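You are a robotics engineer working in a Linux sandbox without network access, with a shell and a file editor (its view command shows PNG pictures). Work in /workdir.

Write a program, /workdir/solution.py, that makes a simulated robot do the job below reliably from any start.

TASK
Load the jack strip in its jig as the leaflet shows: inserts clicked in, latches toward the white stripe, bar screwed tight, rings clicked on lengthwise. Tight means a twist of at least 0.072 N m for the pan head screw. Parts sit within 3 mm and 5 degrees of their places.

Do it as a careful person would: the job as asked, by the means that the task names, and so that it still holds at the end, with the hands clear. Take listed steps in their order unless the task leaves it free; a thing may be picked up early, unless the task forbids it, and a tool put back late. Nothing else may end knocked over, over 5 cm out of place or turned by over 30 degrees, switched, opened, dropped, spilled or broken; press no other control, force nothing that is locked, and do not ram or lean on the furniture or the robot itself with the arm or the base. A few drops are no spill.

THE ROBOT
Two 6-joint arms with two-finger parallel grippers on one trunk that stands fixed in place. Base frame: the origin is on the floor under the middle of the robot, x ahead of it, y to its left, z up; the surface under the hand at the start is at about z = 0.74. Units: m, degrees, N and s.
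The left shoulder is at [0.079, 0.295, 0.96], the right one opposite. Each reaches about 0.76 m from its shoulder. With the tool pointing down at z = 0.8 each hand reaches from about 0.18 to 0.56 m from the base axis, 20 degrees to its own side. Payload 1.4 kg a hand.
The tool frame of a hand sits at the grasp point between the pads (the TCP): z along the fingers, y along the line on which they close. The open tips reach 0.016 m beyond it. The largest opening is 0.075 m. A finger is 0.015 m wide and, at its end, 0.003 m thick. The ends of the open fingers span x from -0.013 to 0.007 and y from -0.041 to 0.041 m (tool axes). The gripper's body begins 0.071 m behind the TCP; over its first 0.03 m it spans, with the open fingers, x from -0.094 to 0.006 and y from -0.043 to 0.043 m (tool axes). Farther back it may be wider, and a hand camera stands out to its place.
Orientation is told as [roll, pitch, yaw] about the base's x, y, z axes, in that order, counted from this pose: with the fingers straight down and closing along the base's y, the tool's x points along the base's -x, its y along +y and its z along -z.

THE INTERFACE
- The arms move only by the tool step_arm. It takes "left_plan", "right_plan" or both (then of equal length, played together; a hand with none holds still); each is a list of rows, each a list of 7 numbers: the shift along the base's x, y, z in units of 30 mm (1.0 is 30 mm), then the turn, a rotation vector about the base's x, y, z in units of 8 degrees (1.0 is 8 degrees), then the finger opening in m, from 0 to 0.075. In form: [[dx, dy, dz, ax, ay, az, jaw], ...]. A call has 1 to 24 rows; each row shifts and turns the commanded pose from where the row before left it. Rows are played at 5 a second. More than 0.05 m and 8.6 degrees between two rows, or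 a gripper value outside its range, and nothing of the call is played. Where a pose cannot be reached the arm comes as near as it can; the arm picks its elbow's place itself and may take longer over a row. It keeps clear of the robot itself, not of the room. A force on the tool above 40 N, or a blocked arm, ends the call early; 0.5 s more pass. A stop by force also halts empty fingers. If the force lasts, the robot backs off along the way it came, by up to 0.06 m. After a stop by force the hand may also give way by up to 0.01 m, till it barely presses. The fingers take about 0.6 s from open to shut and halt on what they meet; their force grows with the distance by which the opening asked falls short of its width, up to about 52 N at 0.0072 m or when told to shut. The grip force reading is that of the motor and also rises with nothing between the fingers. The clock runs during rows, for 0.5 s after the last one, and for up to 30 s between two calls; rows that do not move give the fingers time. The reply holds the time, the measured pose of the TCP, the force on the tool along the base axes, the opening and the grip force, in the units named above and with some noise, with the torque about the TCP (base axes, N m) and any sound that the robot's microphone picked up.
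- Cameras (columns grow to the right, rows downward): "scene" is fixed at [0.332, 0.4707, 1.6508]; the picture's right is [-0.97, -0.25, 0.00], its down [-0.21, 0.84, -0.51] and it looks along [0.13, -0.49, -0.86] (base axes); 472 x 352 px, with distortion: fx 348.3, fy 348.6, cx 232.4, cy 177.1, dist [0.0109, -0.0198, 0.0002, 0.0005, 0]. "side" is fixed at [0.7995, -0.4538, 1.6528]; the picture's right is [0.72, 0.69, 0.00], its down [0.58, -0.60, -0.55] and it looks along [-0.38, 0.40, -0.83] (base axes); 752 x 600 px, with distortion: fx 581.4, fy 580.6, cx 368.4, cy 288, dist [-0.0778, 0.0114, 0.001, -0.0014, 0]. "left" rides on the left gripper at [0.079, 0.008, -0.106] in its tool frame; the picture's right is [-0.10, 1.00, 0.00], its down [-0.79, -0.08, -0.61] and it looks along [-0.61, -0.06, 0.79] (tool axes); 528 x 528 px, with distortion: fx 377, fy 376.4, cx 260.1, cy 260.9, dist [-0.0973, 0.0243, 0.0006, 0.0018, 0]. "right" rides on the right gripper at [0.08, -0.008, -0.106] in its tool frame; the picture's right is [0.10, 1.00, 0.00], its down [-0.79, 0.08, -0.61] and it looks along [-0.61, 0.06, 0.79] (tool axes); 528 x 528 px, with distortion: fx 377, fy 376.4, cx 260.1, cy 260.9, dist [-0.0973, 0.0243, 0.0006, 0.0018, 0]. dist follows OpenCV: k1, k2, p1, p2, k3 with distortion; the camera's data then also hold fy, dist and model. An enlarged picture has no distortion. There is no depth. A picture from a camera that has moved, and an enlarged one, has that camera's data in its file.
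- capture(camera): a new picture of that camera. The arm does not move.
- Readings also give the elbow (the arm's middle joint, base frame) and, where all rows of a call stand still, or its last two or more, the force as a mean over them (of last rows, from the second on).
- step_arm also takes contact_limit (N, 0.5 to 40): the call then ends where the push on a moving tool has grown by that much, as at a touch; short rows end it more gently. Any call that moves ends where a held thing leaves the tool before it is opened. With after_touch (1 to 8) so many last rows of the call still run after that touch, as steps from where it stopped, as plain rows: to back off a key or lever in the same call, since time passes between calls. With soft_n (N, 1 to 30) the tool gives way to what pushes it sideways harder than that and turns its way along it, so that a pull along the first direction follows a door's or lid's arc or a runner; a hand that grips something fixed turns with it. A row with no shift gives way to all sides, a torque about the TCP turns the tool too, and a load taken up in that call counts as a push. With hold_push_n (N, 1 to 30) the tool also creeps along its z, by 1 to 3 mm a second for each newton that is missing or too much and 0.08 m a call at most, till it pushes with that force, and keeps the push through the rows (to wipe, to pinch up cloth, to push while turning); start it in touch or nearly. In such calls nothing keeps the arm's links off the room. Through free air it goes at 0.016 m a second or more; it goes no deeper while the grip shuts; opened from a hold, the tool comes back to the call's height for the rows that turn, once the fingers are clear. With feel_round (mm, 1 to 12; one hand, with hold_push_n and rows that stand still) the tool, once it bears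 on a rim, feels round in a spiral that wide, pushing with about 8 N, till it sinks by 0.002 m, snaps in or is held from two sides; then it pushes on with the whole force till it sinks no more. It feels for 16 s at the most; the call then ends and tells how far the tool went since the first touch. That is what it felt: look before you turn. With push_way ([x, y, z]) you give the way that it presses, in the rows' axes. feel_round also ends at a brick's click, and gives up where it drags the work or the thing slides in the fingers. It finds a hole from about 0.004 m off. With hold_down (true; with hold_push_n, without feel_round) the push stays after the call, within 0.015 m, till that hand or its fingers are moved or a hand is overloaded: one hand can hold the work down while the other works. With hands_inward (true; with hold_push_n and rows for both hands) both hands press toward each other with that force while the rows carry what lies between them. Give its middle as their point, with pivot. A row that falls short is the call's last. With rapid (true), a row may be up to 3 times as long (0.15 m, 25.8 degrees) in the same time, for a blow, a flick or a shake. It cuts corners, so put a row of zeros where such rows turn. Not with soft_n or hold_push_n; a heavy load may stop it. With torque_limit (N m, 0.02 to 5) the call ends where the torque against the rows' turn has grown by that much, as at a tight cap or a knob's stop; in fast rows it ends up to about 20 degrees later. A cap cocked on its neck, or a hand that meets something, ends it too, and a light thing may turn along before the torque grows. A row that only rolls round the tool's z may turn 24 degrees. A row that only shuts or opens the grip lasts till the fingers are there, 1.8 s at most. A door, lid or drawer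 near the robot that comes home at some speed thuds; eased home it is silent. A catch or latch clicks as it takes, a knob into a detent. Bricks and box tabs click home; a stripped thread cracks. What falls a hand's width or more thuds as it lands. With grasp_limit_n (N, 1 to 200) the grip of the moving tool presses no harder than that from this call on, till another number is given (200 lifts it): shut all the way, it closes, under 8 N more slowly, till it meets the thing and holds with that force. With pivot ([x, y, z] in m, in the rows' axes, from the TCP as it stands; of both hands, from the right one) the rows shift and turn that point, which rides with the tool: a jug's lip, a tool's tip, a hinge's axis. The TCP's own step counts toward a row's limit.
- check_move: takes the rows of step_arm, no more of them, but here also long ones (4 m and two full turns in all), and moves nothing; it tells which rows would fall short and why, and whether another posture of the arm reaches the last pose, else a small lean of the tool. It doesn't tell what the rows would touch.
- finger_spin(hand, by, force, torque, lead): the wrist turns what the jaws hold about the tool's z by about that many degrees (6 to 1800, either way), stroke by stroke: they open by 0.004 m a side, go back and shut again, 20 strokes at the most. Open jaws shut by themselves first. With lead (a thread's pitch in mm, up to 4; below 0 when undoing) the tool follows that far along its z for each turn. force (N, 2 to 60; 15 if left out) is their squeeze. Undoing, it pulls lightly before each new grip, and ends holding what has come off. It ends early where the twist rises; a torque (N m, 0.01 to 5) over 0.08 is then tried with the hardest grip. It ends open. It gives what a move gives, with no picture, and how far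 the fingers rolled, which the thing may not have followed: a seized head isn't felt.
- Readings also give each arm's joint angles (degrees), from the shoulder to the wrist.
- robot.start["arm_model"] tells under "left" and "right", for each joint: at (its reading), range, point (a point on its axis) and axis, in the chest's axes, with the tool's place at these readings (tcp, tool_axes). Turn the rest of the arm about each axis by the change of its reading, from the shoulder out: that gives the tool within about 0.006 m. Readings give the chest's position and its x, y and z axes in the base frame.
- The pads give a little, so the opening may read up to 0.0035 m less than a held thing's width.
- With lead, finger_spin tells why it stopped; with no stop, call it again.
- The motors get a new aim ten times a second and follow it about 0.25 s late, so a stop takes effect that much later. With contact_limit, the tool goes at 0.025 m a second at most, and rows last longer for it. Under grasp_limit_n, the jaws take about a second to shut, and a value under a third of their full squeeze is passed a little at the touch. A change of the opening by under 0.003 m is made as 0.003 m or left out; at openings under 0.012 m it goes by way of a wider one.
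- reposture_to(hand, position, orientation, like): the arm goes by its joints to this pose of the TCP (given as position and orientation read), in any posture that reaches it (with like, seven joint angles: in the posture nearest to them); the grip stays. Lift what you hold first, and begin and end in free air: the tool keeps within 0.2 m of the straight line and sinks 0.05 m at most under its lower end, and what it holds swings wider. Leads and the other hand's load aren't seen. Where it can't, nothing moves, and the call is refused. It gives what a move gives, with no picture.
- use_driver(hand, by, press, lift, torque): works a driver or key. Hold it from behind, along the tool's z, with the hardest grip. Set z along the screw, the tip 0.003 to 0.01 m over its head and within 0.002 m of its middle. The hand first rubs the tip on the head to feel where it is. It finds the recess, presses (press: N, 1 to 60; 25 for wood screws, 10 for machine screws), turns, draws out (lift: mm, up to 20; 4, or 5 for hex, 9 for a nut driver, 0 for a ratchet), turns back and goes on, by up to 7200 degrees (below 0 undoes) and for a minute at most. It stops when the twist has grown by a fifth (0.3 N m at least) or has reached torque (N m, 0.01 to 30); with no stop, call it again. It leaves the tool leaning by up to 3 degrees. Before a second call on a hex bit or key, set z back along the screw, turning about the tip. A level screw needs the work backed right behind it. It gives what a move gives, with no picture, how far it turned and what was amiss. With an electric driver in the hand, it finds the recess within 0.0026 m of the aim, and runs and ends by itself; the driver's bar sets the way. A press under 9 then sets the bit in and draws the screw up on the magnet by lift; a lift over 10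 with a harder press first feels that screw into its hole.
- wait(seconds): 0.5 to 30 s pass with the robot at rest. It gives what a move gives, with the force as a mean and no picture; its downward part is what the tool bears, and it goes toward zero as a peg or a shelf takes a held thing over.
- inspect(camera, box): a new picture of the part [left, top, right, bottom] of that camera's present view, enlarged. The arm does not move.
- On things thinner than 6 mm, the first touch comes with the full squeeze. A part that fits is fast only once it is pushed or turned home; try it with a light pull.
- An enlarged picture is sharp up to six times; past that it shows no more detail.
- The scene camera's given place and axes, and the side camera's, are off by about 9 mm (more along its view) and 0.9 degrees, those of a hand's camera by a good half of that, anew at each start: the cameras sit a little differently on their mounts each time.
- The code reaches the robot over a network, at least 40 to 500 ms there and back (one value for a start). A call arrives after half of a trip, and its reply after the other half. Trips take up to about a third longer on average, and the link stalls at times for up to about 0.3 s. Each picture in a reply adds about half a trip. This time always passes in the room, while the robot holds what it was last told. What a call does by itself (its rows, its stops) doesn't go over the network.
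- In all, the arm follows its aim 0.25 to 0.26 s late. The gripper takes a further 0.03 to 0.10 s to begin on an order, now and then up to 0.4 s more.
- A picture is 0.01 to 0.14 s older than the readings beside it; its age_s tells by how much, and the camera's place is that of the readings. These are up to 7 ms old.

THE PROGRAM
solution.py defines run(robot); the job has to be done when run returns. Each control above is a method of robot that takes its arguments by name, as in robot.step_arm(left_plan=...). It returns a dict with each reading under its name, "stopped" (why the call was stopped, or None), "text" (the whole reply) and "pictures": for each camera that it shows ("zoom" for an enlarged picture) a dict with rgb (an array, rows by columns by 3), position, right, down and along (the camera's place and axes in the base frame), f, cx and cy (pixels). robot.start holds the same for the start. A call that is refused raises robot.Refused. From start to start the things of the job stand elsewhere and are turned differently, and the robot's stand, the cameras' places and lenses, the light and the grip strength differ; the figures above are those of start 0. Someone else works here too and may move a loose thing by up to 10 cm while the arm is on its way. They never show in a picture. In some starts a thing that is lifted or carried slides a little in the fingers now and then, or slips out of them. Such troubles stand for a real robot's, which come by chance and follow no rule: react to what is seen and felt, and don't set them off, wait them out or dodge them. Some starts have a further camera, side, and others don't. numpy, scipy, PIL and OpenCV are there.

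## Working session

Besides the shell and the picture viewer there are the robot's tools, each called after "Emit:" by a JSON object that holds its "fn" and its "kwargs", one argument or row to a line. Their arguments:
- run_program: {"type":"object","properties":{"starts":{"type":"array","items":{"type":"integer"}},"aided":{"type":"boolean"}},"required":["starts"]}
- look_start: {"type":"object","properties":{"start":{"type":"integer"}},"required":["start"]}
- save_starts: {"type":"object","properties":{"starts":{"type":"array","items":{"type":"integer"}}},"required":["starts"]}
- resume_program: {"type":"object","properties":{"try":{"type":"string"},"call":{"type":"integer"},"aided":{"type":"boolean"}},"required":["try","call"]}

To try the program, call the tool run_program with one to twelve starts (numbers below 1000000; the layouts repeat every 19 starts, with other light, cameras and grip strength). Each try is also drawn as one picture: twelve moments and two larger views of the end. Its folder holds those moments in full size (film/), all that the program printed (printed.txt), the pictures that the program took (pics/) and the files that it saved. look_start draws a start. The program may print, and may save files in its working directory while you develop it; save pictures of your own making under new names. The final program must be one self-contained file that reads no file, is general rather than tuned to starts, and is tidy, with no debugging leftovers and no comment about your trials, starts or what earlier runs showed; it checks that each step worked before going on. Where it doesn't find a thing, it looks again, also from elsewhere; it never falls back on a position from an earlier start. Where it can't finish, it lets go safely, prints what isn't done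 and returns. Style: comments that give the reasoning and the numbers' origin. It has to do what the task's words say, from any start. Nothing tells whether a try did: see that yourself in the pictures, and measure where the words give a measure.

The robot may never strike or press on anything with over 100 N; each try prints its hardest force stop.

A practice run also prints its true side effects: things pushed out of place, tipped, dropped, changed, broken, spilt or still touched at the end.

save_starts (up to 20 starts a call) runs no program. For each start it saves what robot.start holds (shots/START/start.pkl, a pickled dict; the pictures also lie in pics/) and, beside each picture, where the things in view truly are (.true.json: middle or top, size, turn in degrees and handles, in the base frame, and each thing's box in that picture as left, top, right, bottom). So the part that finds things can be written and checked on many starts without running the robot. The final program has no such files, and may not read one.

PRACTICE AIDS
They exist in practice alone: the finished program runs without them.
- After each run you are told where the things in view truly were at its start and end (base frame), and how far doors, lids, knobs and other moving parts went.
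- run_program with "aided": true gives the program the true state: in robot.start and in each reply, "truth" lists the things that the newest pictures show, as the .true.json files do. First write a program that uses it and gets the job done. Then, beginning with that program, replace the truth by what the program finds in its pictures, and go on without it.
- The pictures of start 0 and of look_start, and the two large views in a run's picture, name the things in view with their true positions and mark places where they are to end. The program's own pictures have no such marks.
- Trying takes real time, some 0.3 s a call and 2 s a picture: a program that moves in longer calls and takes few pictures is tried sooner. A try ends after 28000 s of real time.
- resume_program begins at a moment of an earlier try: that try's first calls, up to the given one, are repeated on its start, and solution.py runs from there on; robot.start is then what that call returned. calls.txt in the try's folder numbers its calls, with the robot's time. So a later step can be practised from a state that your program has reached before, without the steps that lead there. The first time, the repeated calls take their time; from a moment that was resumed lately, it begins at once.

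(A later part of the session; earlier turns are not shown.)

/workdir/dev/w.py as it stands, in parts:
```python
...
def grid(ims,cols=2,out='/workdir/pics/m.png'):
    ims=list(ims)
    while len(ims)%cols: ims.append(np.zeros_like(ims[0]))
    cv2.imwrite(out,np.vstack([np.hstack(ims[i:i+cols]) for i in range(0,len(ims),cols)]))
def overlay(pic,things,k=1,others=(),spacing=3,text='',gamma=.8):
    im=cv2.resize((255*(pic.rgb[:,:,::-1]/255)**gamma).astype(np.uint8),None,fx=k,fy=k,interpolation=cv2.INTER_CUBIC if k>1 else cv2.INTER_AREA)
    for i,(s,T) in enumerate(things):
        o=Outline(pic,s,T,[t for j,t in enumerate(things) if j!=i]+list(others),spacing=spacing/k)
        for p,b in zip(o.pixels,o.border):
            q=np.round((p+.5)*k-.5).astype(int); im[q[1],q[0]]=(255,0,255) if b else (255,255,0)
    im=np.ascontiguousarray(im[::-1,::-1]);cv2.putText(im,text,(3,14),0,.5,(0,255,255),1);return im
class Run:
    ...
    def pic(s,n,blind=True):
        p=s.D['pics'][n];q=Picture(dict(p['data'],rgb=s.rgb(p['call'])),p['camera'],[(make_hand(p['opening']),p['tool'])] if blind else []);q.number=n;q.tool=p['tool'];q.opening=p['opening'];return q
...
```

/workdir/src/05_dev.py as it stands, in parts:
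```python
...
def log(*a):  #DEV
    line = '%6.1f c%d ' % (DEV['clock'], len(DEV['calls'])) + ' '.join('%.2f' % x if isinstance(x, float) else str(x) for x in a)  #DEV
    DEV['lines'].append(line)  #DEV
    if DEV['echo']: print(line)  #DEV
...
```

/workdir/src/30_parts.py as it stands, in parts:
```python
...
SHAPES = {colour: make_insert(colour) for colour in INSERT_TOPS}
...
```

```bash
cd /workdir && grep -n 'take' runs/010_start25/log.txt | head -3; awk '/take/{n++} n==1' runs/010_start25/log.txt | cut -c1-420; echo; awk '/take/{n++} n==1' runs/010_start27/log.txt | cut -c1-420 | tail -24
```

```text
137: 157.1 c79 take blue 8.05 left 16.40 [  0.   0. -31.]
158: 178.1 c92 take blue 0.25 left 21.00 [ -0.  -0. -90.]
215: 216.3 c124 take blue 0.86 left 21.00 [ -0. -15. -82.]
 157.1 c79 take blue 8.05 left 16.40 [  0.   0. -31.]
 157.1 c79 travel left height 27.27
 161.7 c80   mv l 14 [ -9.8 316.2  28.2] lag [-1.1  0.6  0.9 -0.6  0.2 -0.4] F [-5.8 -1.5  0.5] T [-0.08, -0.04, -0.02] jaw 28.10 0.10   
 161.7 c81   fit spot p42 blue [ -5.3 315.5 -29.6   0.4   0.6 -31.2] 0.68 [ 3.64 -0.25  1.59  0.23  0.15 -0.11]
 161.7 c81   fit latch p42 blue [ -5.3 315.5 -29.6   0.4   0.6 -31.2] 1.33
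 163.2 c82   mv l 2 [ -7.8 315.4  17.8] lag [-2.8  0.2  1.9 -0.4 -0.   0. ] F [-4.9  0.   1.7] T [-0.08, 0.05, -0.05] jaw 28.10 0.00   
 164.5 c83   mv l 3 [ -4.3 315.    3.6] lag [-2.1 -0.1  1.7 -0.4 -0.  -0.1] F [1.2 0.5 0.8] T [-0.06, 0.04, 0.0] jaw 28.10 0.00   
 164.5 c83 at grip [ 0.69 -0.25 -0.28 -0.01 -0.02 -0.17]
 165.9 c84   mv l 3 [ -3.5 314.6   3.4] lag [-1.3 -0.5  1.5 -0.3  0.2 -0.1] F [-7.2  1.   1. ] T [0.0, 0.02, -0.03] jaw 15.40 59.60   
 167.1 c85   mv l 3 [ -6.9 316.6  27.7] lag [-2.   1.4 -1.2 -0.1  0.3  0. ] F [ 8.2 -0.4 -1.4] T [-0.02, -0.02, 0.06] jaw 15.40 58.60   
 167.1 c86   fit held p43 blue [ -8.  316.9  -5.    0.2   0.8 -31.1] 0.63 [-0.78 -0.13 -0.14  0.14  0.05 -0.11]
 167.1 c86 leaving [np.float64(inf), np.float64(8.085799289917022)]
 167.1 c86 travel left height 38.86
 171.9 c87   mv l 19 [-165.2    0.8   32.8] lag [-0.3  0.7  3.  -0.3 -0.1 -0.3] F [-0.1 -0.5  1.8] T [0.03, 0.02, -0.02] jaw 15.40 58.40   
 173.0 c88   mv l 2 [-164.3    1.1   13. ] lag [ 0.6  1.1  2.2 -0.4 -0.2 -0.1] F [-0.9  1.2  2. ] T [0.02, 0.04, -0.03] jaw 15.40 59.30   
 174.4 c89   mv l 4 [-166.1    0.7    3.9] lag [-0.5  1.7  4.1 -0.4 -0.1 -0.4] F [ 0.  -0.2  5.1] T [0.05, -0.01, 0.0] jaw 15.40 59.40   
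 174.4 c89 down [-1.29  0.71 -1.03  0.02  0.17 -0.29]
 176.7 c90   mv l 3 [-166.     0.7    4.9] lag [-0.4  1.7  5.1 -0.4 -0.1 -0.3] F [-0.1  1.1  0.2] T [0.02, 0.01, 0.04] jaw 27.30 0.10   
 178.1 c91   mv l 4 [-167.2    2.3   26.7] lag [-1.1  1.6 -2.2  0.   0.1  0.1] F [-0.2  0.3 -1.7] T [-0.01, -0.04, -0.01] jaw 27.30 0.10   
 178.1 c92   fit spot p44 blue [-166.7    1.5  -27.4   -0.1    0.4   -0.4] 0.63 [ 0.27  0.82  1.64 -0.11  0.27 -0.09]
 178.1 c92   fit latch p44 blue [-166.7    1.5  -27.4   -0.1    0.4   -0.4] 1.45

 201.8 c103   fit strip p54 strip [ 1.2  1.3  0.6 -0.1 -0.   0.2] 0.52
 201.8 c103   fit held p54 blue [-2.4 87.3  2.6  0.2  0.4 -0.1] 0.63 [ 0.04 -0.01 -0.04  0.03  0.03  0.05]
 201.8 c103 line_up miss [ 2.36  0.46  2.42 -0.21 -0.44  0.09]
 203.4 c104   mv l 1 [-0.  88.8 40.3] lag [-2.9 -0.5 -2.5  0.2  0.3 -0. ] F [-1.1  0.9 -1.5] T [-0.04, 0.05, 0.02] jaw 19.90 58.90   
 205.3 c105   mv l 6 [ 1.3 89.3 34.7] lag [-1.5 -0.   2.   0.1 -0.  -0.1] F [ 4.1 -2.8  4.6] T [-0.03, 0.02, -0.01] jaw 19.90 59.10   
 205.3 c106   fit strip p55 strip [ 0.4  0.2 -1.3  0.1  0.3  0. ] 0.47
 205.3 c106   fit held p55 blue [ 0.2 87.7 -0.2  0.2 -0.7 -0. ] 0.61 [ 0.1   0.05 -0.03 -0.1   0.12 -0.04]
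 205.3 c106 in [ 0.18 -0.09  7.22  0.22 -0.69 -0.04]
 207.9 c107   mv l 6 [ 0.2 89.2 32.2] lag [-1.9 -0.1  8.3  0.1 -0.1 -0.1] F [ 0.6 -1.4 13.4] T [-0.07, 0.12, 0.0] jaw 19.90 58.70   
 207.9 c108   fit strip p56 strip [-0.1 -0.  -1.7  0.   0.2 -0. ] 0.45
 207.9 c108   fit held p56 blue [ 0.2 87.8 -1.9  0.3 -0.9 -0. ] 0.59 [ 0.07 -0.02 -0.06  0.05  0.07 -0.02]
 207.9 c108 in2 [ 0.18  0.1   5.5   0.25 -0.93 -0.04]
 222.7 c109   mv l 11 [ 0.3 88.5 31.2] lag [-1.9 -0.7  5.6  0.3 -0.2 -0.5] F [ 7.6 -5.2  6.1] T [-0.03, 0.15, 0.02] jaw 19.90 59.30 {'hold_push_n': 25, 'feel_round': 3, 'push_way': [0, 0, -1]} stopped in row 11 (left hand): it sank and bears again, or is held from two sides; the commanded pose is now the measured one ['the left tool went since the first touch: [0.0001, 0.0, -0.0043]', 'heard: snap', 'stopped in row 1
 222.7 c110   fit strip p57 strip [ 0.1 -0.4  1.8  0.   0.   0.1] 0.41
 222.7 c110   fit held p57 blue [ 0.4 93.4 -4.9 12.5 -1.1 -0.8] 0.49 [ 6.05 -0.04 -0.18  0.13 12.07  0.32]
 222.7 c110 felt [ 0.4   5.69  2.54 12.46 -1.1  -0.79]
 222.7 c111 every row is in reach
 225.2 c112   mv l 3 [ 0.3 88.3 31.3] lag [ 0.7  1.4 -0.3  0.1 -0.1  0. ] F [ 5.  -3.2  5.5] T [-0.03, 0.14, 0.04] jaw 19.90 58.80   
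 227.2 c113   mv l 3 [ 0.  88.1 31.9] lag [ 0.4  1.1  0.3  0.1 -0.1  0. ] F [ 2.2 -1.2  0.6] T [-0.01, 0.02, -0.02] jaw 25.90 0.00   
 228.7 c114   mv l 4 [ 0.  90.6 50. ] lag [-0.4  2.4 -6.3  0.1  0.3  0.1] F [-1.8  0.5 -1.7] T [0.0, -0.02, 0.03] jaw 25.90 0.10   
 228.7 c115   fit strip p58 strip [ 0.2  0.6  3.6  0.  -0.4 -0.2] 0.48
 228.7 c116   fit spot p59 blue [ 0.2 93.7 -6.4 12.1 -0.6 -0.9] 0.53 [-0.94 -1.2  -1.17 -0.39  0.64 -0.04]
 228.7 c116   fit latch p59 blue [ 0.2 93.7 -6.4 12.1 -0.6 -0.9] -0.15
 230.9 c117   mv l 0 [-0.6 89.7 45.3] lag [-0.6 -0.3 -1.1  0.1  0.   0. ] F [ 5.4 -2.5  0.1] T [0.02, 0.01, 0.01] jaw 25.90 0.00 reposture  
```

View /workdir/runs/010_start27/film.png

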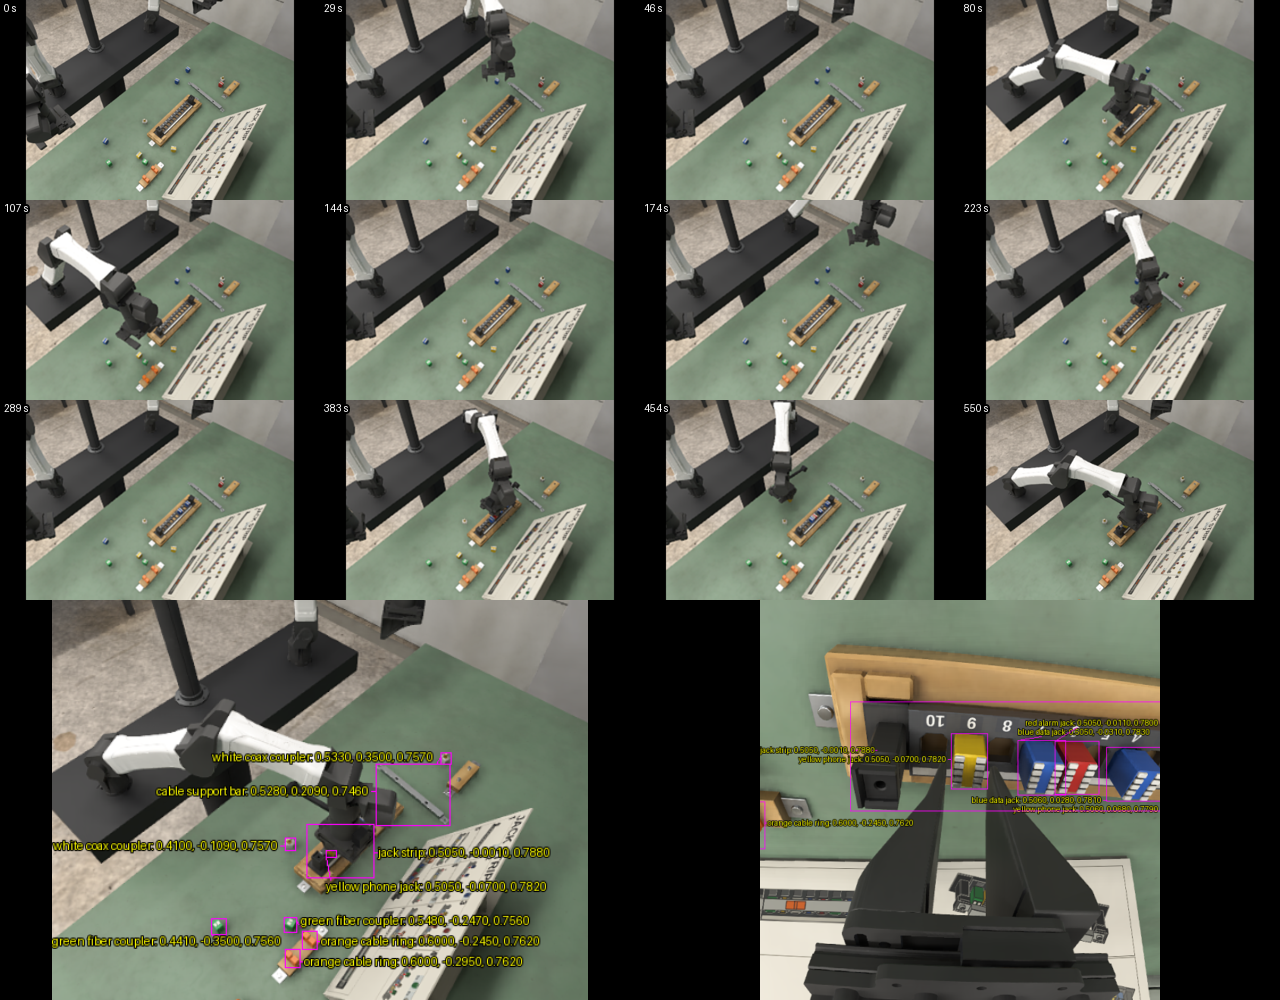

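```bash
cd /workdir/dev && cat > d.py <<'EOF'
from w import *
# d.py run cols scale p55[:tag] ...
R=Run(sys.argv[1]);ims=[];k=float(sys.argv[3])
for a in sys.argv[4:]:
    n,_,tag=a.partition(':');n=int(n.lstrip('p'));F=[f for f in R.fits if f['pic']==n and f['tag']!='latch' and (not tag or f['tag']==tag)]
    ims.append(overlay(R.pic(n,not F or F[0]['kind']!='fingers'),[(SHAPES[f['kind']],f['frame']) for f in F[-1:]],k,[(SHAPES[a],b) for f in F[-1:] for a,b in f['others']],spacing=5,text='p%d '%n+' '.join('%s %.2f'%(f['tag'],f['score']) for f in F)))
grid(ims,int(sys.argv[2]));print(ims[0].shape)
EOF
python3 d.py 010_start27 3 .6 p54:strip p56:strip p57:strip p58:strip p59:x p64:strip; cd ..; for s in 25 27; do grep -E 'feel_round' runs/010_start$s/log.txt | sed -E "s/\{'hold.*\} stopped in row 11//; s/'stopped in.*//; s/T \[[^]]*\]//" | cut -c1-330; done; grep 'fit strip' runs/010_start27/log.txt | cut -c8-90 | paste - - | head -30
```

```text
(317, 317, 3)
 209.3 c116   mv l 11 [ 0.1 88.5 29.5] lag [-2.   3.5  5.5  0.4 -0.7  0.4] F [-7.5  3.8  3.9]  jaw 20.00 59.50  (left hand): it sank and bears again, or is held from two sides; the commanded pose is now the measured one ['the left tool went since the first touch: [-0.0002, 0.0003, -0.0034]', 'heard: snap', 
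 250.5 c146   mv l 11 [ 0.8 31.6 29.7] lag [ 1.3 -3.  -7.2  0.8  0.4  0.2] F [-8.7  4.3  2. ]  jaw 20.00 58.90  (left hand): it sank and bears again, or is held from two sides; the commanded pose is now the measured one ['the left tool went since the first touch: [0.0003, -0.0003, -0.0048]', 'heard: snap', 
 310.8 c180   mv r 11 [ -1.9 -30.2  28.2] lag [ 2.1  0.1  6.7  0.4 -0.1  0.9] F [3.3 2.7 4.7]  jaw 15.40 59.10  (right hand): it sank and bears again, or is held from two sides; the commanded pose is now the measured one ['the right tool went since the first touch: [0.0002, 0.0, -0.0041]', 'heard: snap', 
 354.8 c206   mv l 11 [ 0.4 -2.1 26.1] lag [-2.9 -1.8 -6.  -1.9  1.6 -0.6] F [ 5.4 -1.   5.1]  jaw 20.00 58.60  (left hand): it sank and bears again, or is held from two sides; the commanded pose is now the measured one ['the left tool went since the first touch: [0.0008, 0.0008, -0.0057]', 'heard: snap', 
 437.0 c252   mv l 11 [ 0.7 68.5 33.2] lag [ 0.9  0.6 10.9  0.8 -0.8  0.2] F [-8.4  3.5  1.6]  jaw 20.00 59.10  (left hand): it sank and bears again, or is held from two sides; the commanded pose is now the measured one ['the left tool went since the first touch: [-0.0003, -0.0002, -0.0035]', 'heard: snap', 
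 485.5 c286   mv r 11 [ -3.  -69.5  26.1] lag [  1.   -3.7 -10.6  -0.4   0.3  -0.3] F [0.3 0.7 2.7]  jaw 15.40 58.60  (right hand): it sank and bears again, or is held from two sides; the commanded pose is now the measured one ['the right tool went since the first touch: [0.0002, -0.0002, -0.0044]', 'heard: snap', 
 222.7 c109   mv l 11 [ 0.3 88.5 31.2] lag [-1.9 -0.7  5.6  0.3 -0.2 -0.5] F [ 7.6 -5.2  6.1]  jaw 19.90 59.30  (left hand): it sank and bears again, or is held from two sides; the commanded pose is now the measured one ['the left tool went since the first touch: [0.0001, 0.0, -0.0043]', 'heard: snap', 
 273.5 c134   mv l 11 [ 1.8 37.3 30.8] lag [ 1.3  3.1 -5.3 -0.3  0.4  0.4] F [-7.9  3.3  8.3]  jaw 20.00 59.50 {'hold_push_n': 25, 'feel_round': 3, 'push_way': [0, 0, -1]}  ['the left tool went since the first touch: [0.0001, 0.0002, -0.0028]']
 342.5 c170   mv r 11 [ -3.1 -26.1  30.2] lag [-1.9  3.1  8.8 -0.5 -0.1  0.2] F [-8.  -6.8  8.8]  jaw 15.40 58.50 {'hold_push_n': 25, 'feel_round': 3, 'push_way': [0, 0, -1]}  ['the right tool went since the first touch: [-0.0001, 0.0005, -0.0026]']
 395.4 c201   mv l 11 [ 1.  -4.8 29.2] lag [ 1.7 -0.4 -6.1 -0.   0.1  0.3] F [ 7.4 -4.2  5.7]  jaw 20.00 59.10  (left hand): it sank and bears again, or is held from two sides; the commanded pose is now the measured one ['the left tool went since the first touch: [0.0003, -0.0001, -0.0055]', 'heard: snap', 
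 495.5 c253   mv l 11 [ 1.7 77.5 28.3] lag [-2.  10.1  9.9 -0.6  0.1  0.6] F [-7.7  1.8 10.4]  jaw 20.00 59.00 {'hold_push_n': 25, 'feel_round': 3, 'push_way': [0, 0, -1]}  ['the left tool went since the first touch: [-0.0004, -0.0001, -0.0003]']
 542.7 c282   mv r 11 [ -1.8 -69.4  30.9] lag [-4.4 -1.6 -0.7 -0.3  1.  -0.1] F [6.8 3.9 7.1]  jaw 15.40 59.40  (right hand): it sank and bears again, or is held from two sides; the commanded pose is now the measured one ['the right tool went since the first touch: [0.0001, 0.0, -0.0056]', 'heard: snap', 
c93   fit strip p49 strip [-0.1 -1.3  0.2  0.5 -0.4 -0.2] 0.49	c95   fit strip p50 strip [-0.6 -1.3 -1.3  0.4  0.1 -0.1] 0.46
c97   fit strip p51 strip [-0.2 -2.3  0.4 -0.3 -0.  -0. ] 0.47	c99   fit strip p52 strip [ 0.3 -0.1  0.4 -0.  -0.1 -0. ] 0.49
c101   fit strip p53 strip [ 0.   0.6  0.1 -0.   0.   0. ] 0.48	c103   fit strip p54 strip [ 1.2  1.3  0.6 -0.1 -0.   0.2] 0.52
c106   fit strip p55 strip [ 0.4  0.2 -1.3  0.1  0.3  0. ] 0.47	c108   fit strip p56 strip [-0.1 -0.  -1.7  0.   0.2 -0. ] 0.45
c110   fit strip p57 strip [ 0.1 -0.4  1.8  0.   0.   0.1] 0.41	c115   fit strip p58 strip [ 0.2  0.6  3.6  0.  -0.4 -0.2] 0.48
c126   fit strip p62 strip [-1.  -3.   1.1 -0.5  0.5 -0.4] 0.48	c128   fit strip p63 strip [ 0.3 -2.7  0.1  0.7 -0.2  0. ] 0.60
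c130   fit strip p64 strip [-0.4 -0.1 -0.6  0.1 -0.  -0. ] 0.60	c132   fit strip p65 strip [ 0.3 -0.1  0.2  0.  -0.  -0. ] 0.60
c135   fit strip p66 strip [ 0.9  2.8 -1.9  0.2 -0.7  0.5] 0.59	c140   fit strip p67 strip [ 0.4 -0.4  2.3 -0.2  0.  -0.1] 0.60
c155   fit strip p71 strip [-0.2  2.8  0.5  0.  -0.3  0.3] 0.61	c157   fit strip p72 strip [-0.8 -0.1 -0.3  0.1 -0.   0. ] 0.62
c159   fit strip p73 strip [ 0.3 -1.  -1.3  0.   0.1 -0.1] 0.62	c161   fit strip p74 strip [ 0.5 -0.4  1.3 -0.  -0.  -0. ] 0.62
c163   fit strip p75 strip [-0.4  0.3 -1.4  0.   0.1 -0. ] 0.62	c165   fit strip p76 strip [ 0.5 -0.9 -0.2 -0.   0.1 -0.1] 0.62
c167   fit strip p77 strip [-0.5 -0.5 -0.3 -0.  -0.2 -0.1] 0.61	c169   fit strip p78 strip [-0.5 -0.4 -2.4 -0.1  0.1  0. ] 0.61
c171   fit strip p79 strip [-1.5  3.3  1.   0.   0.   0.2] 0.61	c176   fit strip p80 strip [ 1.3  0.   2.9  0.1 -0.4  0. ] 0.57
c191   fit strip p84 strip [-1.5  1.   2.9  0.2 -1.  -0.2] 0.58	c193   fit strip p85 strip [-0.3 -3.1 -0.5 -0.  -0.  -0. ] 0.58
c195   fit strip p86 strip [ 0.  -4.5 -0.4  0.1  0.   0.1] 0.64	c197   fit strip p87 strip [-0.3  0.1 -0.5  0.   0.1  0. ] 0.66
c199   fit strip p88 strip [ 0.1  0.1  0.1 -0.  -0.  -0. ] 0.66	c202   fit strip p89 strip [ 0.6  0.  -1.  -0.   1.1  0. ] 0.69
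c207   fit strip p90 strip [ 1.2  1.2  2.1 -0.1  0.1  0.2] 0.67	c237   fit strip p97 strip [ 0.6 -2.8  0.2  0.4 -0.4  0.1] 0.62
c239   fit strip p98 strip [-0.9 -1.  -2.1  0.   0.2 -0.1] 0.67	c241   fit strip p99 strip [ 0.1  0.7 -1.7 -0.   0.2  0.1] 0.66
c243   fit strip p100 strip [-2.6 -0.  -6.4  1.   0.6 -0. ] 0.55	c245   fit strip p101 strip [ 2.4  0.3  6.2 -0.8 -0.5  0. ] 0.61
c247   fit strip p102 strip [-1.4 -0.4  1.4  0.2  0.1 -0.3] 0.49	c250   fit strip p103 strip [ 0.7 -1.5  0.5  0.1  0.3  0.1] 0.44
c252   fit strip p104 strip [-0.7 -1.5 -1.8  0.3  0.1 -0.2] 0.44	c254   fit strip p105 strip [ 0.3  1.1  1.1 -0.2 -0.1 -0.1] 0.46
c259   fit strip p106 strip [ 1.   0.8  2.4 -0.1 -0.2  0.1] 0.43	c274   fit strip p110 strip [-2.2  1.5  6.5 -0.2 -0.3  0.2] 0.20
c276   fit strip p111 strip [ 2.6  0.5 -3.6  0.1 -0.1  0.5] 0.21	c278   fit strip p112 strip [ 2.3  0.6 -4.  -0.1  0.2  0.6] 0.23
c280   fit strip p113 strip [ 3.   0.1 -4.9  0.   0.   0.6] 0.22	c283   fit strip p114 strip [ 3.  -0.2 -5.4  0.1  0.   0.5] 0.22
c288   fit strip p115 strip [ 3.2  0.  -4.   0.1 -0.1  0.5] 0.21	
```

View /workdir/pics/m.png

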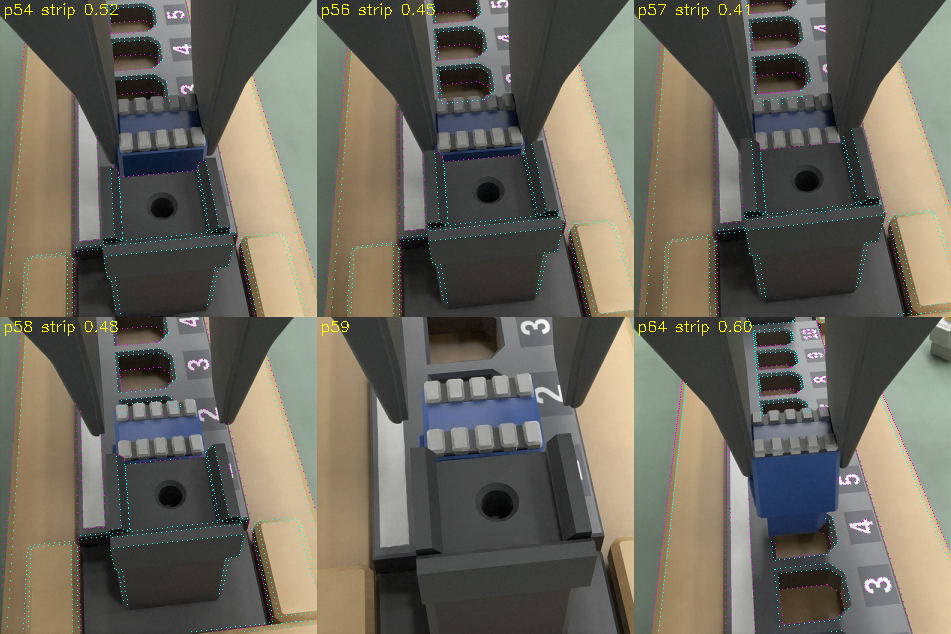

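```bash
cd /workdir/dev && cat > l.sh <<'EOF'
#!/bin/bash
# l.sh run from to [grep]
awk -v a=$2 -v b=$3 '{c=substr($2,2)+0} c>=a&&c<=b' /workdir/runs/$1/log.txt | grep -E "${4:-.}" | sed -E "s/'stopped in.*//; s/ T \[[^]]*\]//; s/np.float64//g; s/ +/ /g; s/^ ?[0-9.]+ //" | cut -c1-${W:-220}
EOF
chmod +x l.sh; ./l.sh 010_start27 236 264; python3 d.py 010_start27 3 .6 p99:strip p100:strip p102:held p103:strip p106:x p110:strip
```

```text
c236 mv l 15 [ 0.1 70. 56. ] lag [ 0.1 2.1 1.7 0.2 -0. 0.3] F [-6.3 3.1 -1.2] jaw 19.90 59.30 
c237 fit strip p97 strip [ 0.6 -2.8 0.2 0.4 -0.4 0.1] 0.62
c237 fit held p97 yellow [-0.9 72. 19.1 -0.6 0.5 0.1] 0.65 [ 0.06 -0.02 -0.28 0.12 -0.33 0. ]
c237 line_up miss [ 0.92 -3.75 -14.12 0.55 -0.53 -0.15]
c238 mv l 2 [-0.1 70.7 49.6] lag [-0.5 3.6 10.1 0.7 -0.1 0. ] F [ 4.7 -3.5 13.7] jaw 19.90 58.70 
c239 fit strip p98 strip [-0.9 -1. -2.1 0. 0.2 -0.1] 0.67
c239 fit held p98 yellow [-0.2 71.3 15.4 0.6 -0.2 -0.1] 0.63 [ 0.02 -0.01 -0.07 0.03 -0.06 0.01]
c239 line_up miss [ 0.15 -3.1 -10.4 -0.55 0.25 0.15]
c240 mv l 2 [ 0.4 71.3 48.9] lag [-0.9 5.9 17.8 1.6 -0.8 0. ] F [ 1.7 -2.8 21.5] jaw 20.00 59.00 
c241 fit strip p99 strip [ 0.1 0.7 -1.7 -0. 0.2 0.1] 0.66
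c241 fit held p99 yellow [-0.2 71.6 14.8 3.8 -0.5 -0.2] 0.61 [ 1.25 -0.14 -0.43 0.35 2.99 -0.01]
c241 line_up miss [ 0.2 -3.38 -9.76 -3.83 0.51 0.18]
c242 mv l 2 [-1.4 72.9 45.9] lag [-3. 9.1 22.9 3. -0.7 0.4] F [-1. -2. 29.6] jaw 20.00 59.10 
c243 fit strip p100 strip [-2.6 -0. -6.4 1. 0.6 -0. ] 0.55
c243 fit held p100 yellow [-0. 72.8 14.9 0.5 -0.5 0.5] 0.58 [ 0.07 0. -0.02 0.02 0.11 -0.02]
c243 line_up miss [ 0.04 -4.58 -9.91 -0.5 0.53 -0.47]
c244 mv l 2 [ 1.3 66.1 33.9] lag [-2.8 5.9 15.5 1.8 -0.3 0.5] F [-1.5 -1. 16.3] jaw 20.20 59.30 
c245 fit strip p101 strip [ 2.4 0.3 6.2 -0.8 -0.5 0. ] 0.61
c245 fit held p101 yellow [ 0.2 68.4 -2.6 12.6 0.3 0.1] 0.48 [ 5.47 -0.04 -3.33 -0.05 13.28 -0.13]
c245 line_up miss [ -0.16 -0.2 7.57 -12.65 -0.32 -0.14]
c246 mv l 2 [ 0. 69.2 28.4] lag [-1.6 2.5 7.2 0.6 -0.3 0.5] F [ 4.4 -0.9 11.6] jaw 20.00 58.80 ['heard: snap']
c247 fit strip p102 strip [-1.4 -0.4 1.4 0.2 0.1 -0.3] 0.49
c247 fit held p102 yellow [ -1.3 81.4 -11. 15. -0.3 0.3] 0.49 [16.16 -1.41 -2.03 -0.6 16.31 0. ]
c247 line_up miss [ 1.3 -13.14 16.03 -15.04 0.27 -0.34]
c248 mv l 3 [ 2.3 74.8 32.9] lag [-1.9 10.6 -4.6 3.6 0.2 1.2] F [ 7.7 -1.4 0.4] jaw 20.00 59.10 
c249 mv l 6 [ 2. 74. 28.7] lag [-2.1 9.8 1.2 3.2 0.4 1.2] F [-6.3 4.4 7.4] jaw 20.00 58.80 
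c250 fit strip p103 strip [ 0.7 -1.5 0.5 0.1 0.3 0.1] 0.44
c250 fit held p103 yellow [ -1.2 79. -10.9 2.7 0.3 0.4] 0.00 [ 0. -0. 0. -0. -0. -0.]
c250 in [-1.2 10.75 -3.46 2.66 0.27 0.42]
c251 mv l 6 [ 0.8 74.9 26.4] lag [-2.4 9. 9.4 2. 0.8 1.1] F [ 1.4 5.9 18.8] jaw 20.00 59.10 
c252 fit strip p104 strip [-0.7 -1.5 -1.8 0.3 0.1 -0.2] 0.44
c252 fit held p104 yellow [ -1.2 78.7 -11.5 1.1 0.5 0.6] 0.00 [ 0. 0. 0. 0. -0. -0.]
c252 in2 [-1.17 10.46 -4.09 1.12 0.54 0.59]
c253 mv l 11 [ 1.7 77.5 28.3] lag [-2. 10.1 9.9 -0.6 0.1 0.6] F [-7.7 1.8 10.4] jaw 20.00 59.00 {'hold_push_n': 25, 'feel_round': 3, 'push_way': [0, 0, -1]} ['the left tool went since the first touch: [-0.0004, -0.0001, 
c254 fit strip p105 strip [ 0.3 1.1 1.1 -0.2 -0.1 -0.1] 0.46
c254 fit held p105 yellow [ -1.4 77.3 -11.7 -1.2 0. 0.2] 0.00 [ 0. 0. 0. 0. -0. -0.]
c254 felt [-1.36 9.01 -4.32 -1.2 0. 0.18]
c255 every row is in reach
c256 mv l 3 [ 1.3 76.3 27.6] lag [ 1. 1. -1. 0. -0.1 0. ] F [-4.8 1.1 8.9] jaw 20.00 58.50 
c257 mv l 3 [ 1.9 76.8 29.8] lag [ 1.7 1.5 1.2 -0.1 -0.2 0.3] F [ 1.6 0.6 -0.1] jaw 26.00 0.10 
c258 mv l 4 [ 0.4 78.2 42.2] lag [ -1.1 2.1 -10.4 0.5 -0.2 -0.5] F [ 0.7 -0.3 -2.9] jaw 26.00 0.00 
c259 fit strip p106 strip [ 1. 0.8 2.4 -0.1 -0.2 0.1] 0.43
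c260 fit spot p107 yellow [ -0.2 79.6 -11.8 -1.2 -0.1 0.2] 0.00 [0.1 1.37 0.83 0. 0. 0. ]
c261 mv l 0 [-0.3 77.6 39.5] lag [ 0. 0.2 -0.4 -0. 0.1 -0.1] F [ 0.9 -0.1 0. ] jaw 26.00 0.00 reposture 
c261 take yellow 0.22 right 16.40 [ 0. -5. 94.]
c261 travel left height 60.77
c262 mv l 25 [-279.7 457.6 167.3] lag [ 0.8 0.8 -0.3 -0.1 -0.1 -0.4] F [4.5 2.6 1.4] jaw 26.00 0.00 
c263 mv l 25 [-279.8 457.5 167.3] lag [ 0.7 0.7 -0.3 -0.1 -0. -0.4] F [3. 1.3 0.4] jaw 26.00 0.10 
c263 travel right height 32.51
c264 mv r 27 [ 0.2 -254.2 36.3] lag [-3.6 -5.7 3.8 -0.4 -0.2 -1.5] F [-4.3 -0.5 1.1] jaw 27.40 0.00 
(317, 317, 3)
```

View /workdir/pics/m.png

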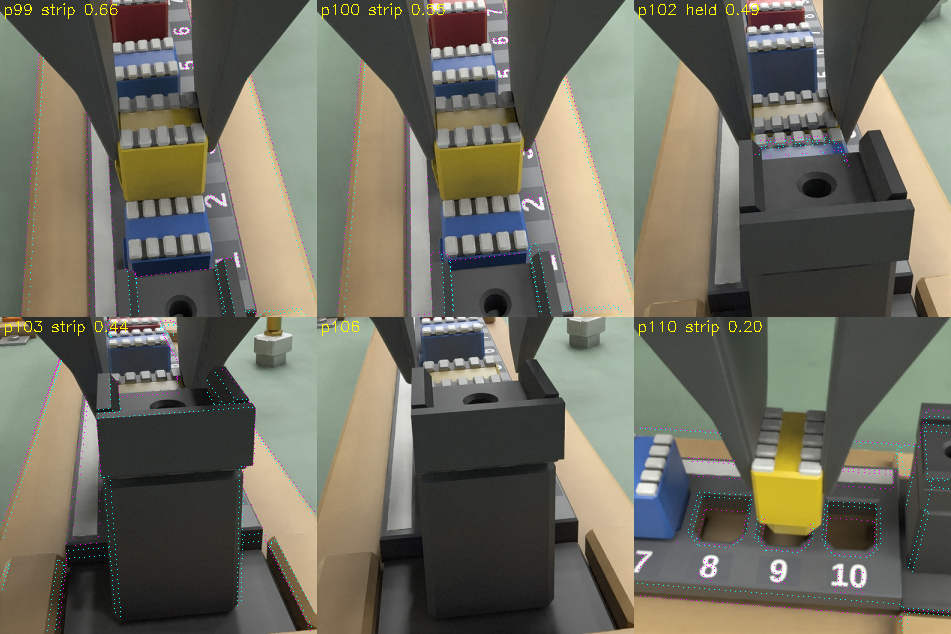

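```bash
cd /workdir/dev
for s in 25 27; do ./l.sh 010_start$s 0 999 'line_up|at grip| down ' | sed 's/line_up miss//' | paste - - - | cut -c1-170; done;  ./l.sh 010_start25 0 999 'fit spot' | cut -c1-140
```

```text
c83 at grip [ 0.69 -0.25 -0.28 -0.01 -0.02 -0.17]	c89 down [-1.29 0.71 -1.03 0.02 0.17 -0.29]	c96 at grip [-0.14 0.9 -1.57 -0.07 -0.01 -0.04]
c101  [ 3.64 -3.82 -10.56 0.18 -0.19 -0.17]	c103  [-4.04 0.65 -3.65 0.57 0.37 -0.12]	c105  [ 0.05 0.87 1.66 0.77 -0.07 0.07]
c107  [ 1.08 0.73 -0.09 -0.02 -0.64 0.04]	c109  [ 1.75 -1.05 1.63 -0.92 -0.52 -0.17]	c111  [ 0.63 0.31 1.09 -0.15 0.08 -0.17]
c128 at grip [-0.1 -0.45 1.06 -0.09 0.2 -0.04]	c133  [ 3. -0.52 -10.57 -0.04 -0.31 0.28]	c135  [-1.28 1.47 -3.3 0.28 0.39 0.12]
c137  [-0.63 0.93 -0.33 0.19 0.22 -0. ]	c139  [ 0.14 -1.28 1.52 -0.29 0.07 -0.07]	c141  [-1.04 -0.58 -0.48 -0.16 0.3 -0.07]
c143  [-1.17 -0.12 -1.24 -0.25 -0.02 -0.06]	c161 at grip [ 0.61 0.11 1.21 -0.07 0.15 0.37]	c167  [ 0.09 -0.22 -10.81 -0.26 -0.39 -0.39]
c169  [-0.57 0.37 -2.48 -0.09 0.16 -0.38]	c171  [0.45 1.5 1.78 0.06 0.13 0.43]	c173  [-1.25 0.45 0.55 0.03 0.5 0.44]
c175  [-0.54 -0.29 -0.59 -0.02 0.21 0.23]	c194 at grip [ 0.18 0.88 0.36 -0.34 -0.29 -0.34]	c200  [ 4.84 -1.62 -13.82 0.63 0.59 -0.16]
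c202  [-0.8 2.55 -1.22 0.75 0.07 0.4 ]	c204  [ 0.24 0.47 1.6 0.19 -0.04 0.28]	c220 at grip [ 0.69 0.5 0.7 0.13 0. -0.1 ]
c226 down [-0.23 -0.51 -0.13 -0.09 -0.22 0.01]	c236 at grip [ 0.86 -0.16 0.16 -0.01 -0.09 0.16]	c241  [ 0.72 -1.28 -16.83 -0.14 0.64 -0.25]
c243  [ 0.38 -0.29 -0.46 0.85 0.01 -0.03]	c245  [-1.21 0.41 1.43 0.62 -0.11 -0.08]	c247  [ 0.03 0. 1.19 -0.09 -0.11 0.2 ]
c267 at grip [ 2.08 0.44 0.93 0.06 -0.52 0.06]	c273  [ -4.15 3.7 -10.78 0.51 -0.1 0.24]	c275  [ 2.22 3.93 2.6 0.62 -0.04 0.29]
c277  [ 0.96 0.34 -0.01 -0.03 0.13 0.1 ]	c279  [-0.62 -0.71 -1.52 -0.02 0.4 0.19]	c281  [-0.88 -1.33 -1.87 0.13 0.08 0.32]
c283  [ 1.87 -0.91 1.37 0.05 -0.44 -0.16]		
c88 at grip [-0.09 0.07 0.09 0.1 0.13 -0.12]	c93  [ 3.69 -2.25 -10.66 0.97 -0.67 -0.19]	c95  [-1.79 0.7 -2.23 1.2 0.16 0.02]
c97  [-1.2 -1.18 -0.34 0.13 0.06 0.22]	c99  [ 1.06 0.16 0.9 -0.33 0.02 -0.08]	c101  [-0.39 1.08 -0.29 -0.19 0.17 -0.08]
c103  [ 2.36 0.46 2.42 -0.21 -0.44 0.09]	c121 at grip [ 0.79 -0.13 1.72 -0.02 -0.06 -0.12]	c126  [ 1.18 -2.8 -12.19 -0.75 -0.06 -0.68]
c128  [ 0.59 -2.82 0.74 0.71 -0. 0.24]	c130  [-1.76 1.45 -2.06 0.66 0.5 0.37]	c132  [ 0.03 0.52 0.76 0.41 -0.19 0.15]
c149 at grip [-0.43 0.37 -0.12 0.03 -0.19 0.27]	c155  [ 2.78 3.84 -8.02 0.61 -1.66 -0.05]	c157  [-0.71 -0.79 -2.05 -0.11 0.41 -0.19]
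c159  [-2.62 -1.8 -2.99 -0.15 0.45 0.04]	c161  [ 3.05 1.3 3.56 0.31 -0.16 0.05]	c163  [-2.86 -2.06 -4.55 -0.19 0.61 0.11]
c165  [ 0.11 -0.53 -0.57 0.18 0.16 -0.02]	c185 at grip [-0.32 0.34 0.69 0.04 0.06 0.05]	c191  [ 0.28 -0.19 -9.41 -0.52 -1.47 -0.66]
c193  [-0.42 -1.25 -0.75 0.27 -0.33 0.18]	c195  [-0.78 -3.04 -1.14 0.6 0.52 0.43]	c197  [-1.75 0.96 -2.52 0.67 0.47 0.18]
c199  [-0.24 0.12 0.1 -0.46 -0.02 -0.08]	c216 at grip [-0.42 -1.31 -0.51 -0.18 0.07 0.02]	c222 down [-1.18 -0.47 -1.39 -0.23 0.34 0.17]
c232 at grip [ 0.19 0.26 1.37 0.04 0.03 -0.02]	c237  [ 0.92 -3.75 -14.12 0.55 -0.53 -0.15]	c239  [ 0.15 -3.1 -10.4 -0.55 0.25 0.15]
c241  [ 0.2 -3.38 -9.76 -3.83 0.51 0.18]	c243  [ 0.04 -4.58 -9.91 -0.5 0.53 -0.47]	c245  [ -0.16 -0.2 7.57 -12.65 -0.32 -0.14]
c247  [ 1.3 -13.14 16.03 -15.04 0.27 -0.34]	c268 at grip [-0.12 -0.04 -0.93 -0.07 -0.31 0.15]	c274  [ 3.9 1.41 -12.27 0.32 -1.29 0.18]
c276  [ 0.94 0.14 -2.03 -0.12 -0.66 0.26]	c278  [ 0.77 -0.33 -0.98 0.11 0.44 0.41]	c280  [ 0.3 0.48 -0.5 0.17 0.01 0.06]
c81 fit spot p42 blue [ -5.3 315.5 -29.6 0.4 0.6 -31.2] 0.68 [ 3.64 -0.25 1.59 0.23 0.15 -0.11]
c92 fit spot p44 blue [-166.7 1.5 -27.4 -0.1 0.4 -0.4] 0.63 [ 0.27 0.82 1.64 -0.11 0.27 -0.09]
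c94 fit spot p45 blue [-167.1 0.1 -27.7 0.2 0. -0.4] 0.70 [-0.4 -1.47 -0.33 0.28 -0.43 -0.07]
c123 fit spot p57 blue [ 0.3 87.2 -6.5 -0.3 -1.5 -0.3] 0.72 [-0.36 -1.41 -0.22 -0.01 -0.18 -0.16]
c126 fit spot p58 blue [ 43.5 315.4 -30. 0.6 0.2 7.8] 0.70 [ 5.38 -0.37 0.03 0.13 -0.07 -0.02]
c153 fit spot p68 blue [ 0.3 29.8 -6.1 0.6 -0.1 0.6] 0.61 [-0.47 -0.61 0.82 -0.04 -0.27 -0.03]
c159 fit spot p69 blue [-110. -271.9 -31.9 -0.2 0.6 101.6] 0.64 [ 3.7 3.05 -1.47 -0.28 -0.03 0.2 ]
c187 fit spot p80 blue [ -0.5 -29.3 -6.8 0.3 0.4 0.7] 0.62 [-0.27 -0.02 0.15 0.02 0.02 -0.04]
c192 fit spot p81 red [-55.3 278.1 -30.2 0.3 -0.3 153.1] 0.61 [ 3.23 -0.18 1.7 0.04 -0.19 -0.09]
c213 fit spot p88 red [ 0. -10. -6.1 -2. 1.1 -0.1] 0.47 [-0.87 -1.19 0.65 0.21 -0.28 -0.01]
c218 fit spot p89 yellow [ 79.8 -159.7 -28.6 -0.1 0.3 7.5] 0.65 [ 5.13 5.38 0.95 0.04 0.14 -0.38]
c229 fit spot p91 yellow [-165.6 -0.2 -26.7 0.2 0.2 0.3] 0.64 [0.28 0.27 1.39 0.34 0.39 0.27]
c234 fit spot p92 yellow [-165.8 -6.8 -27.8 0.1 -0. -0.1] 0.69 [-0.16 -6.51 -1.06 -0.13 -0.2 -0.39]
c259 fit spot p102 yellow [ 0.2 68.4 -5.9 1.4 -0.6 -0.3] 0.74 [-0.69 -1.16 -0.1 0. -0.07 -0.04]
c265 fit spot p103 yellow [ -23.4 -322.4 -30.5 -0.2 0.7 89.1] 0.66 [ 5.19 1.58 -0.89 -0.27 -0.04 0.3 ]
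c293 fit spot p113 yellow [ -0.8 -68.3 -6.4 0.3 0.9 0.3] 0.65 [-0.2 0.16 0.67 0.05 -0.15 0.03]
```

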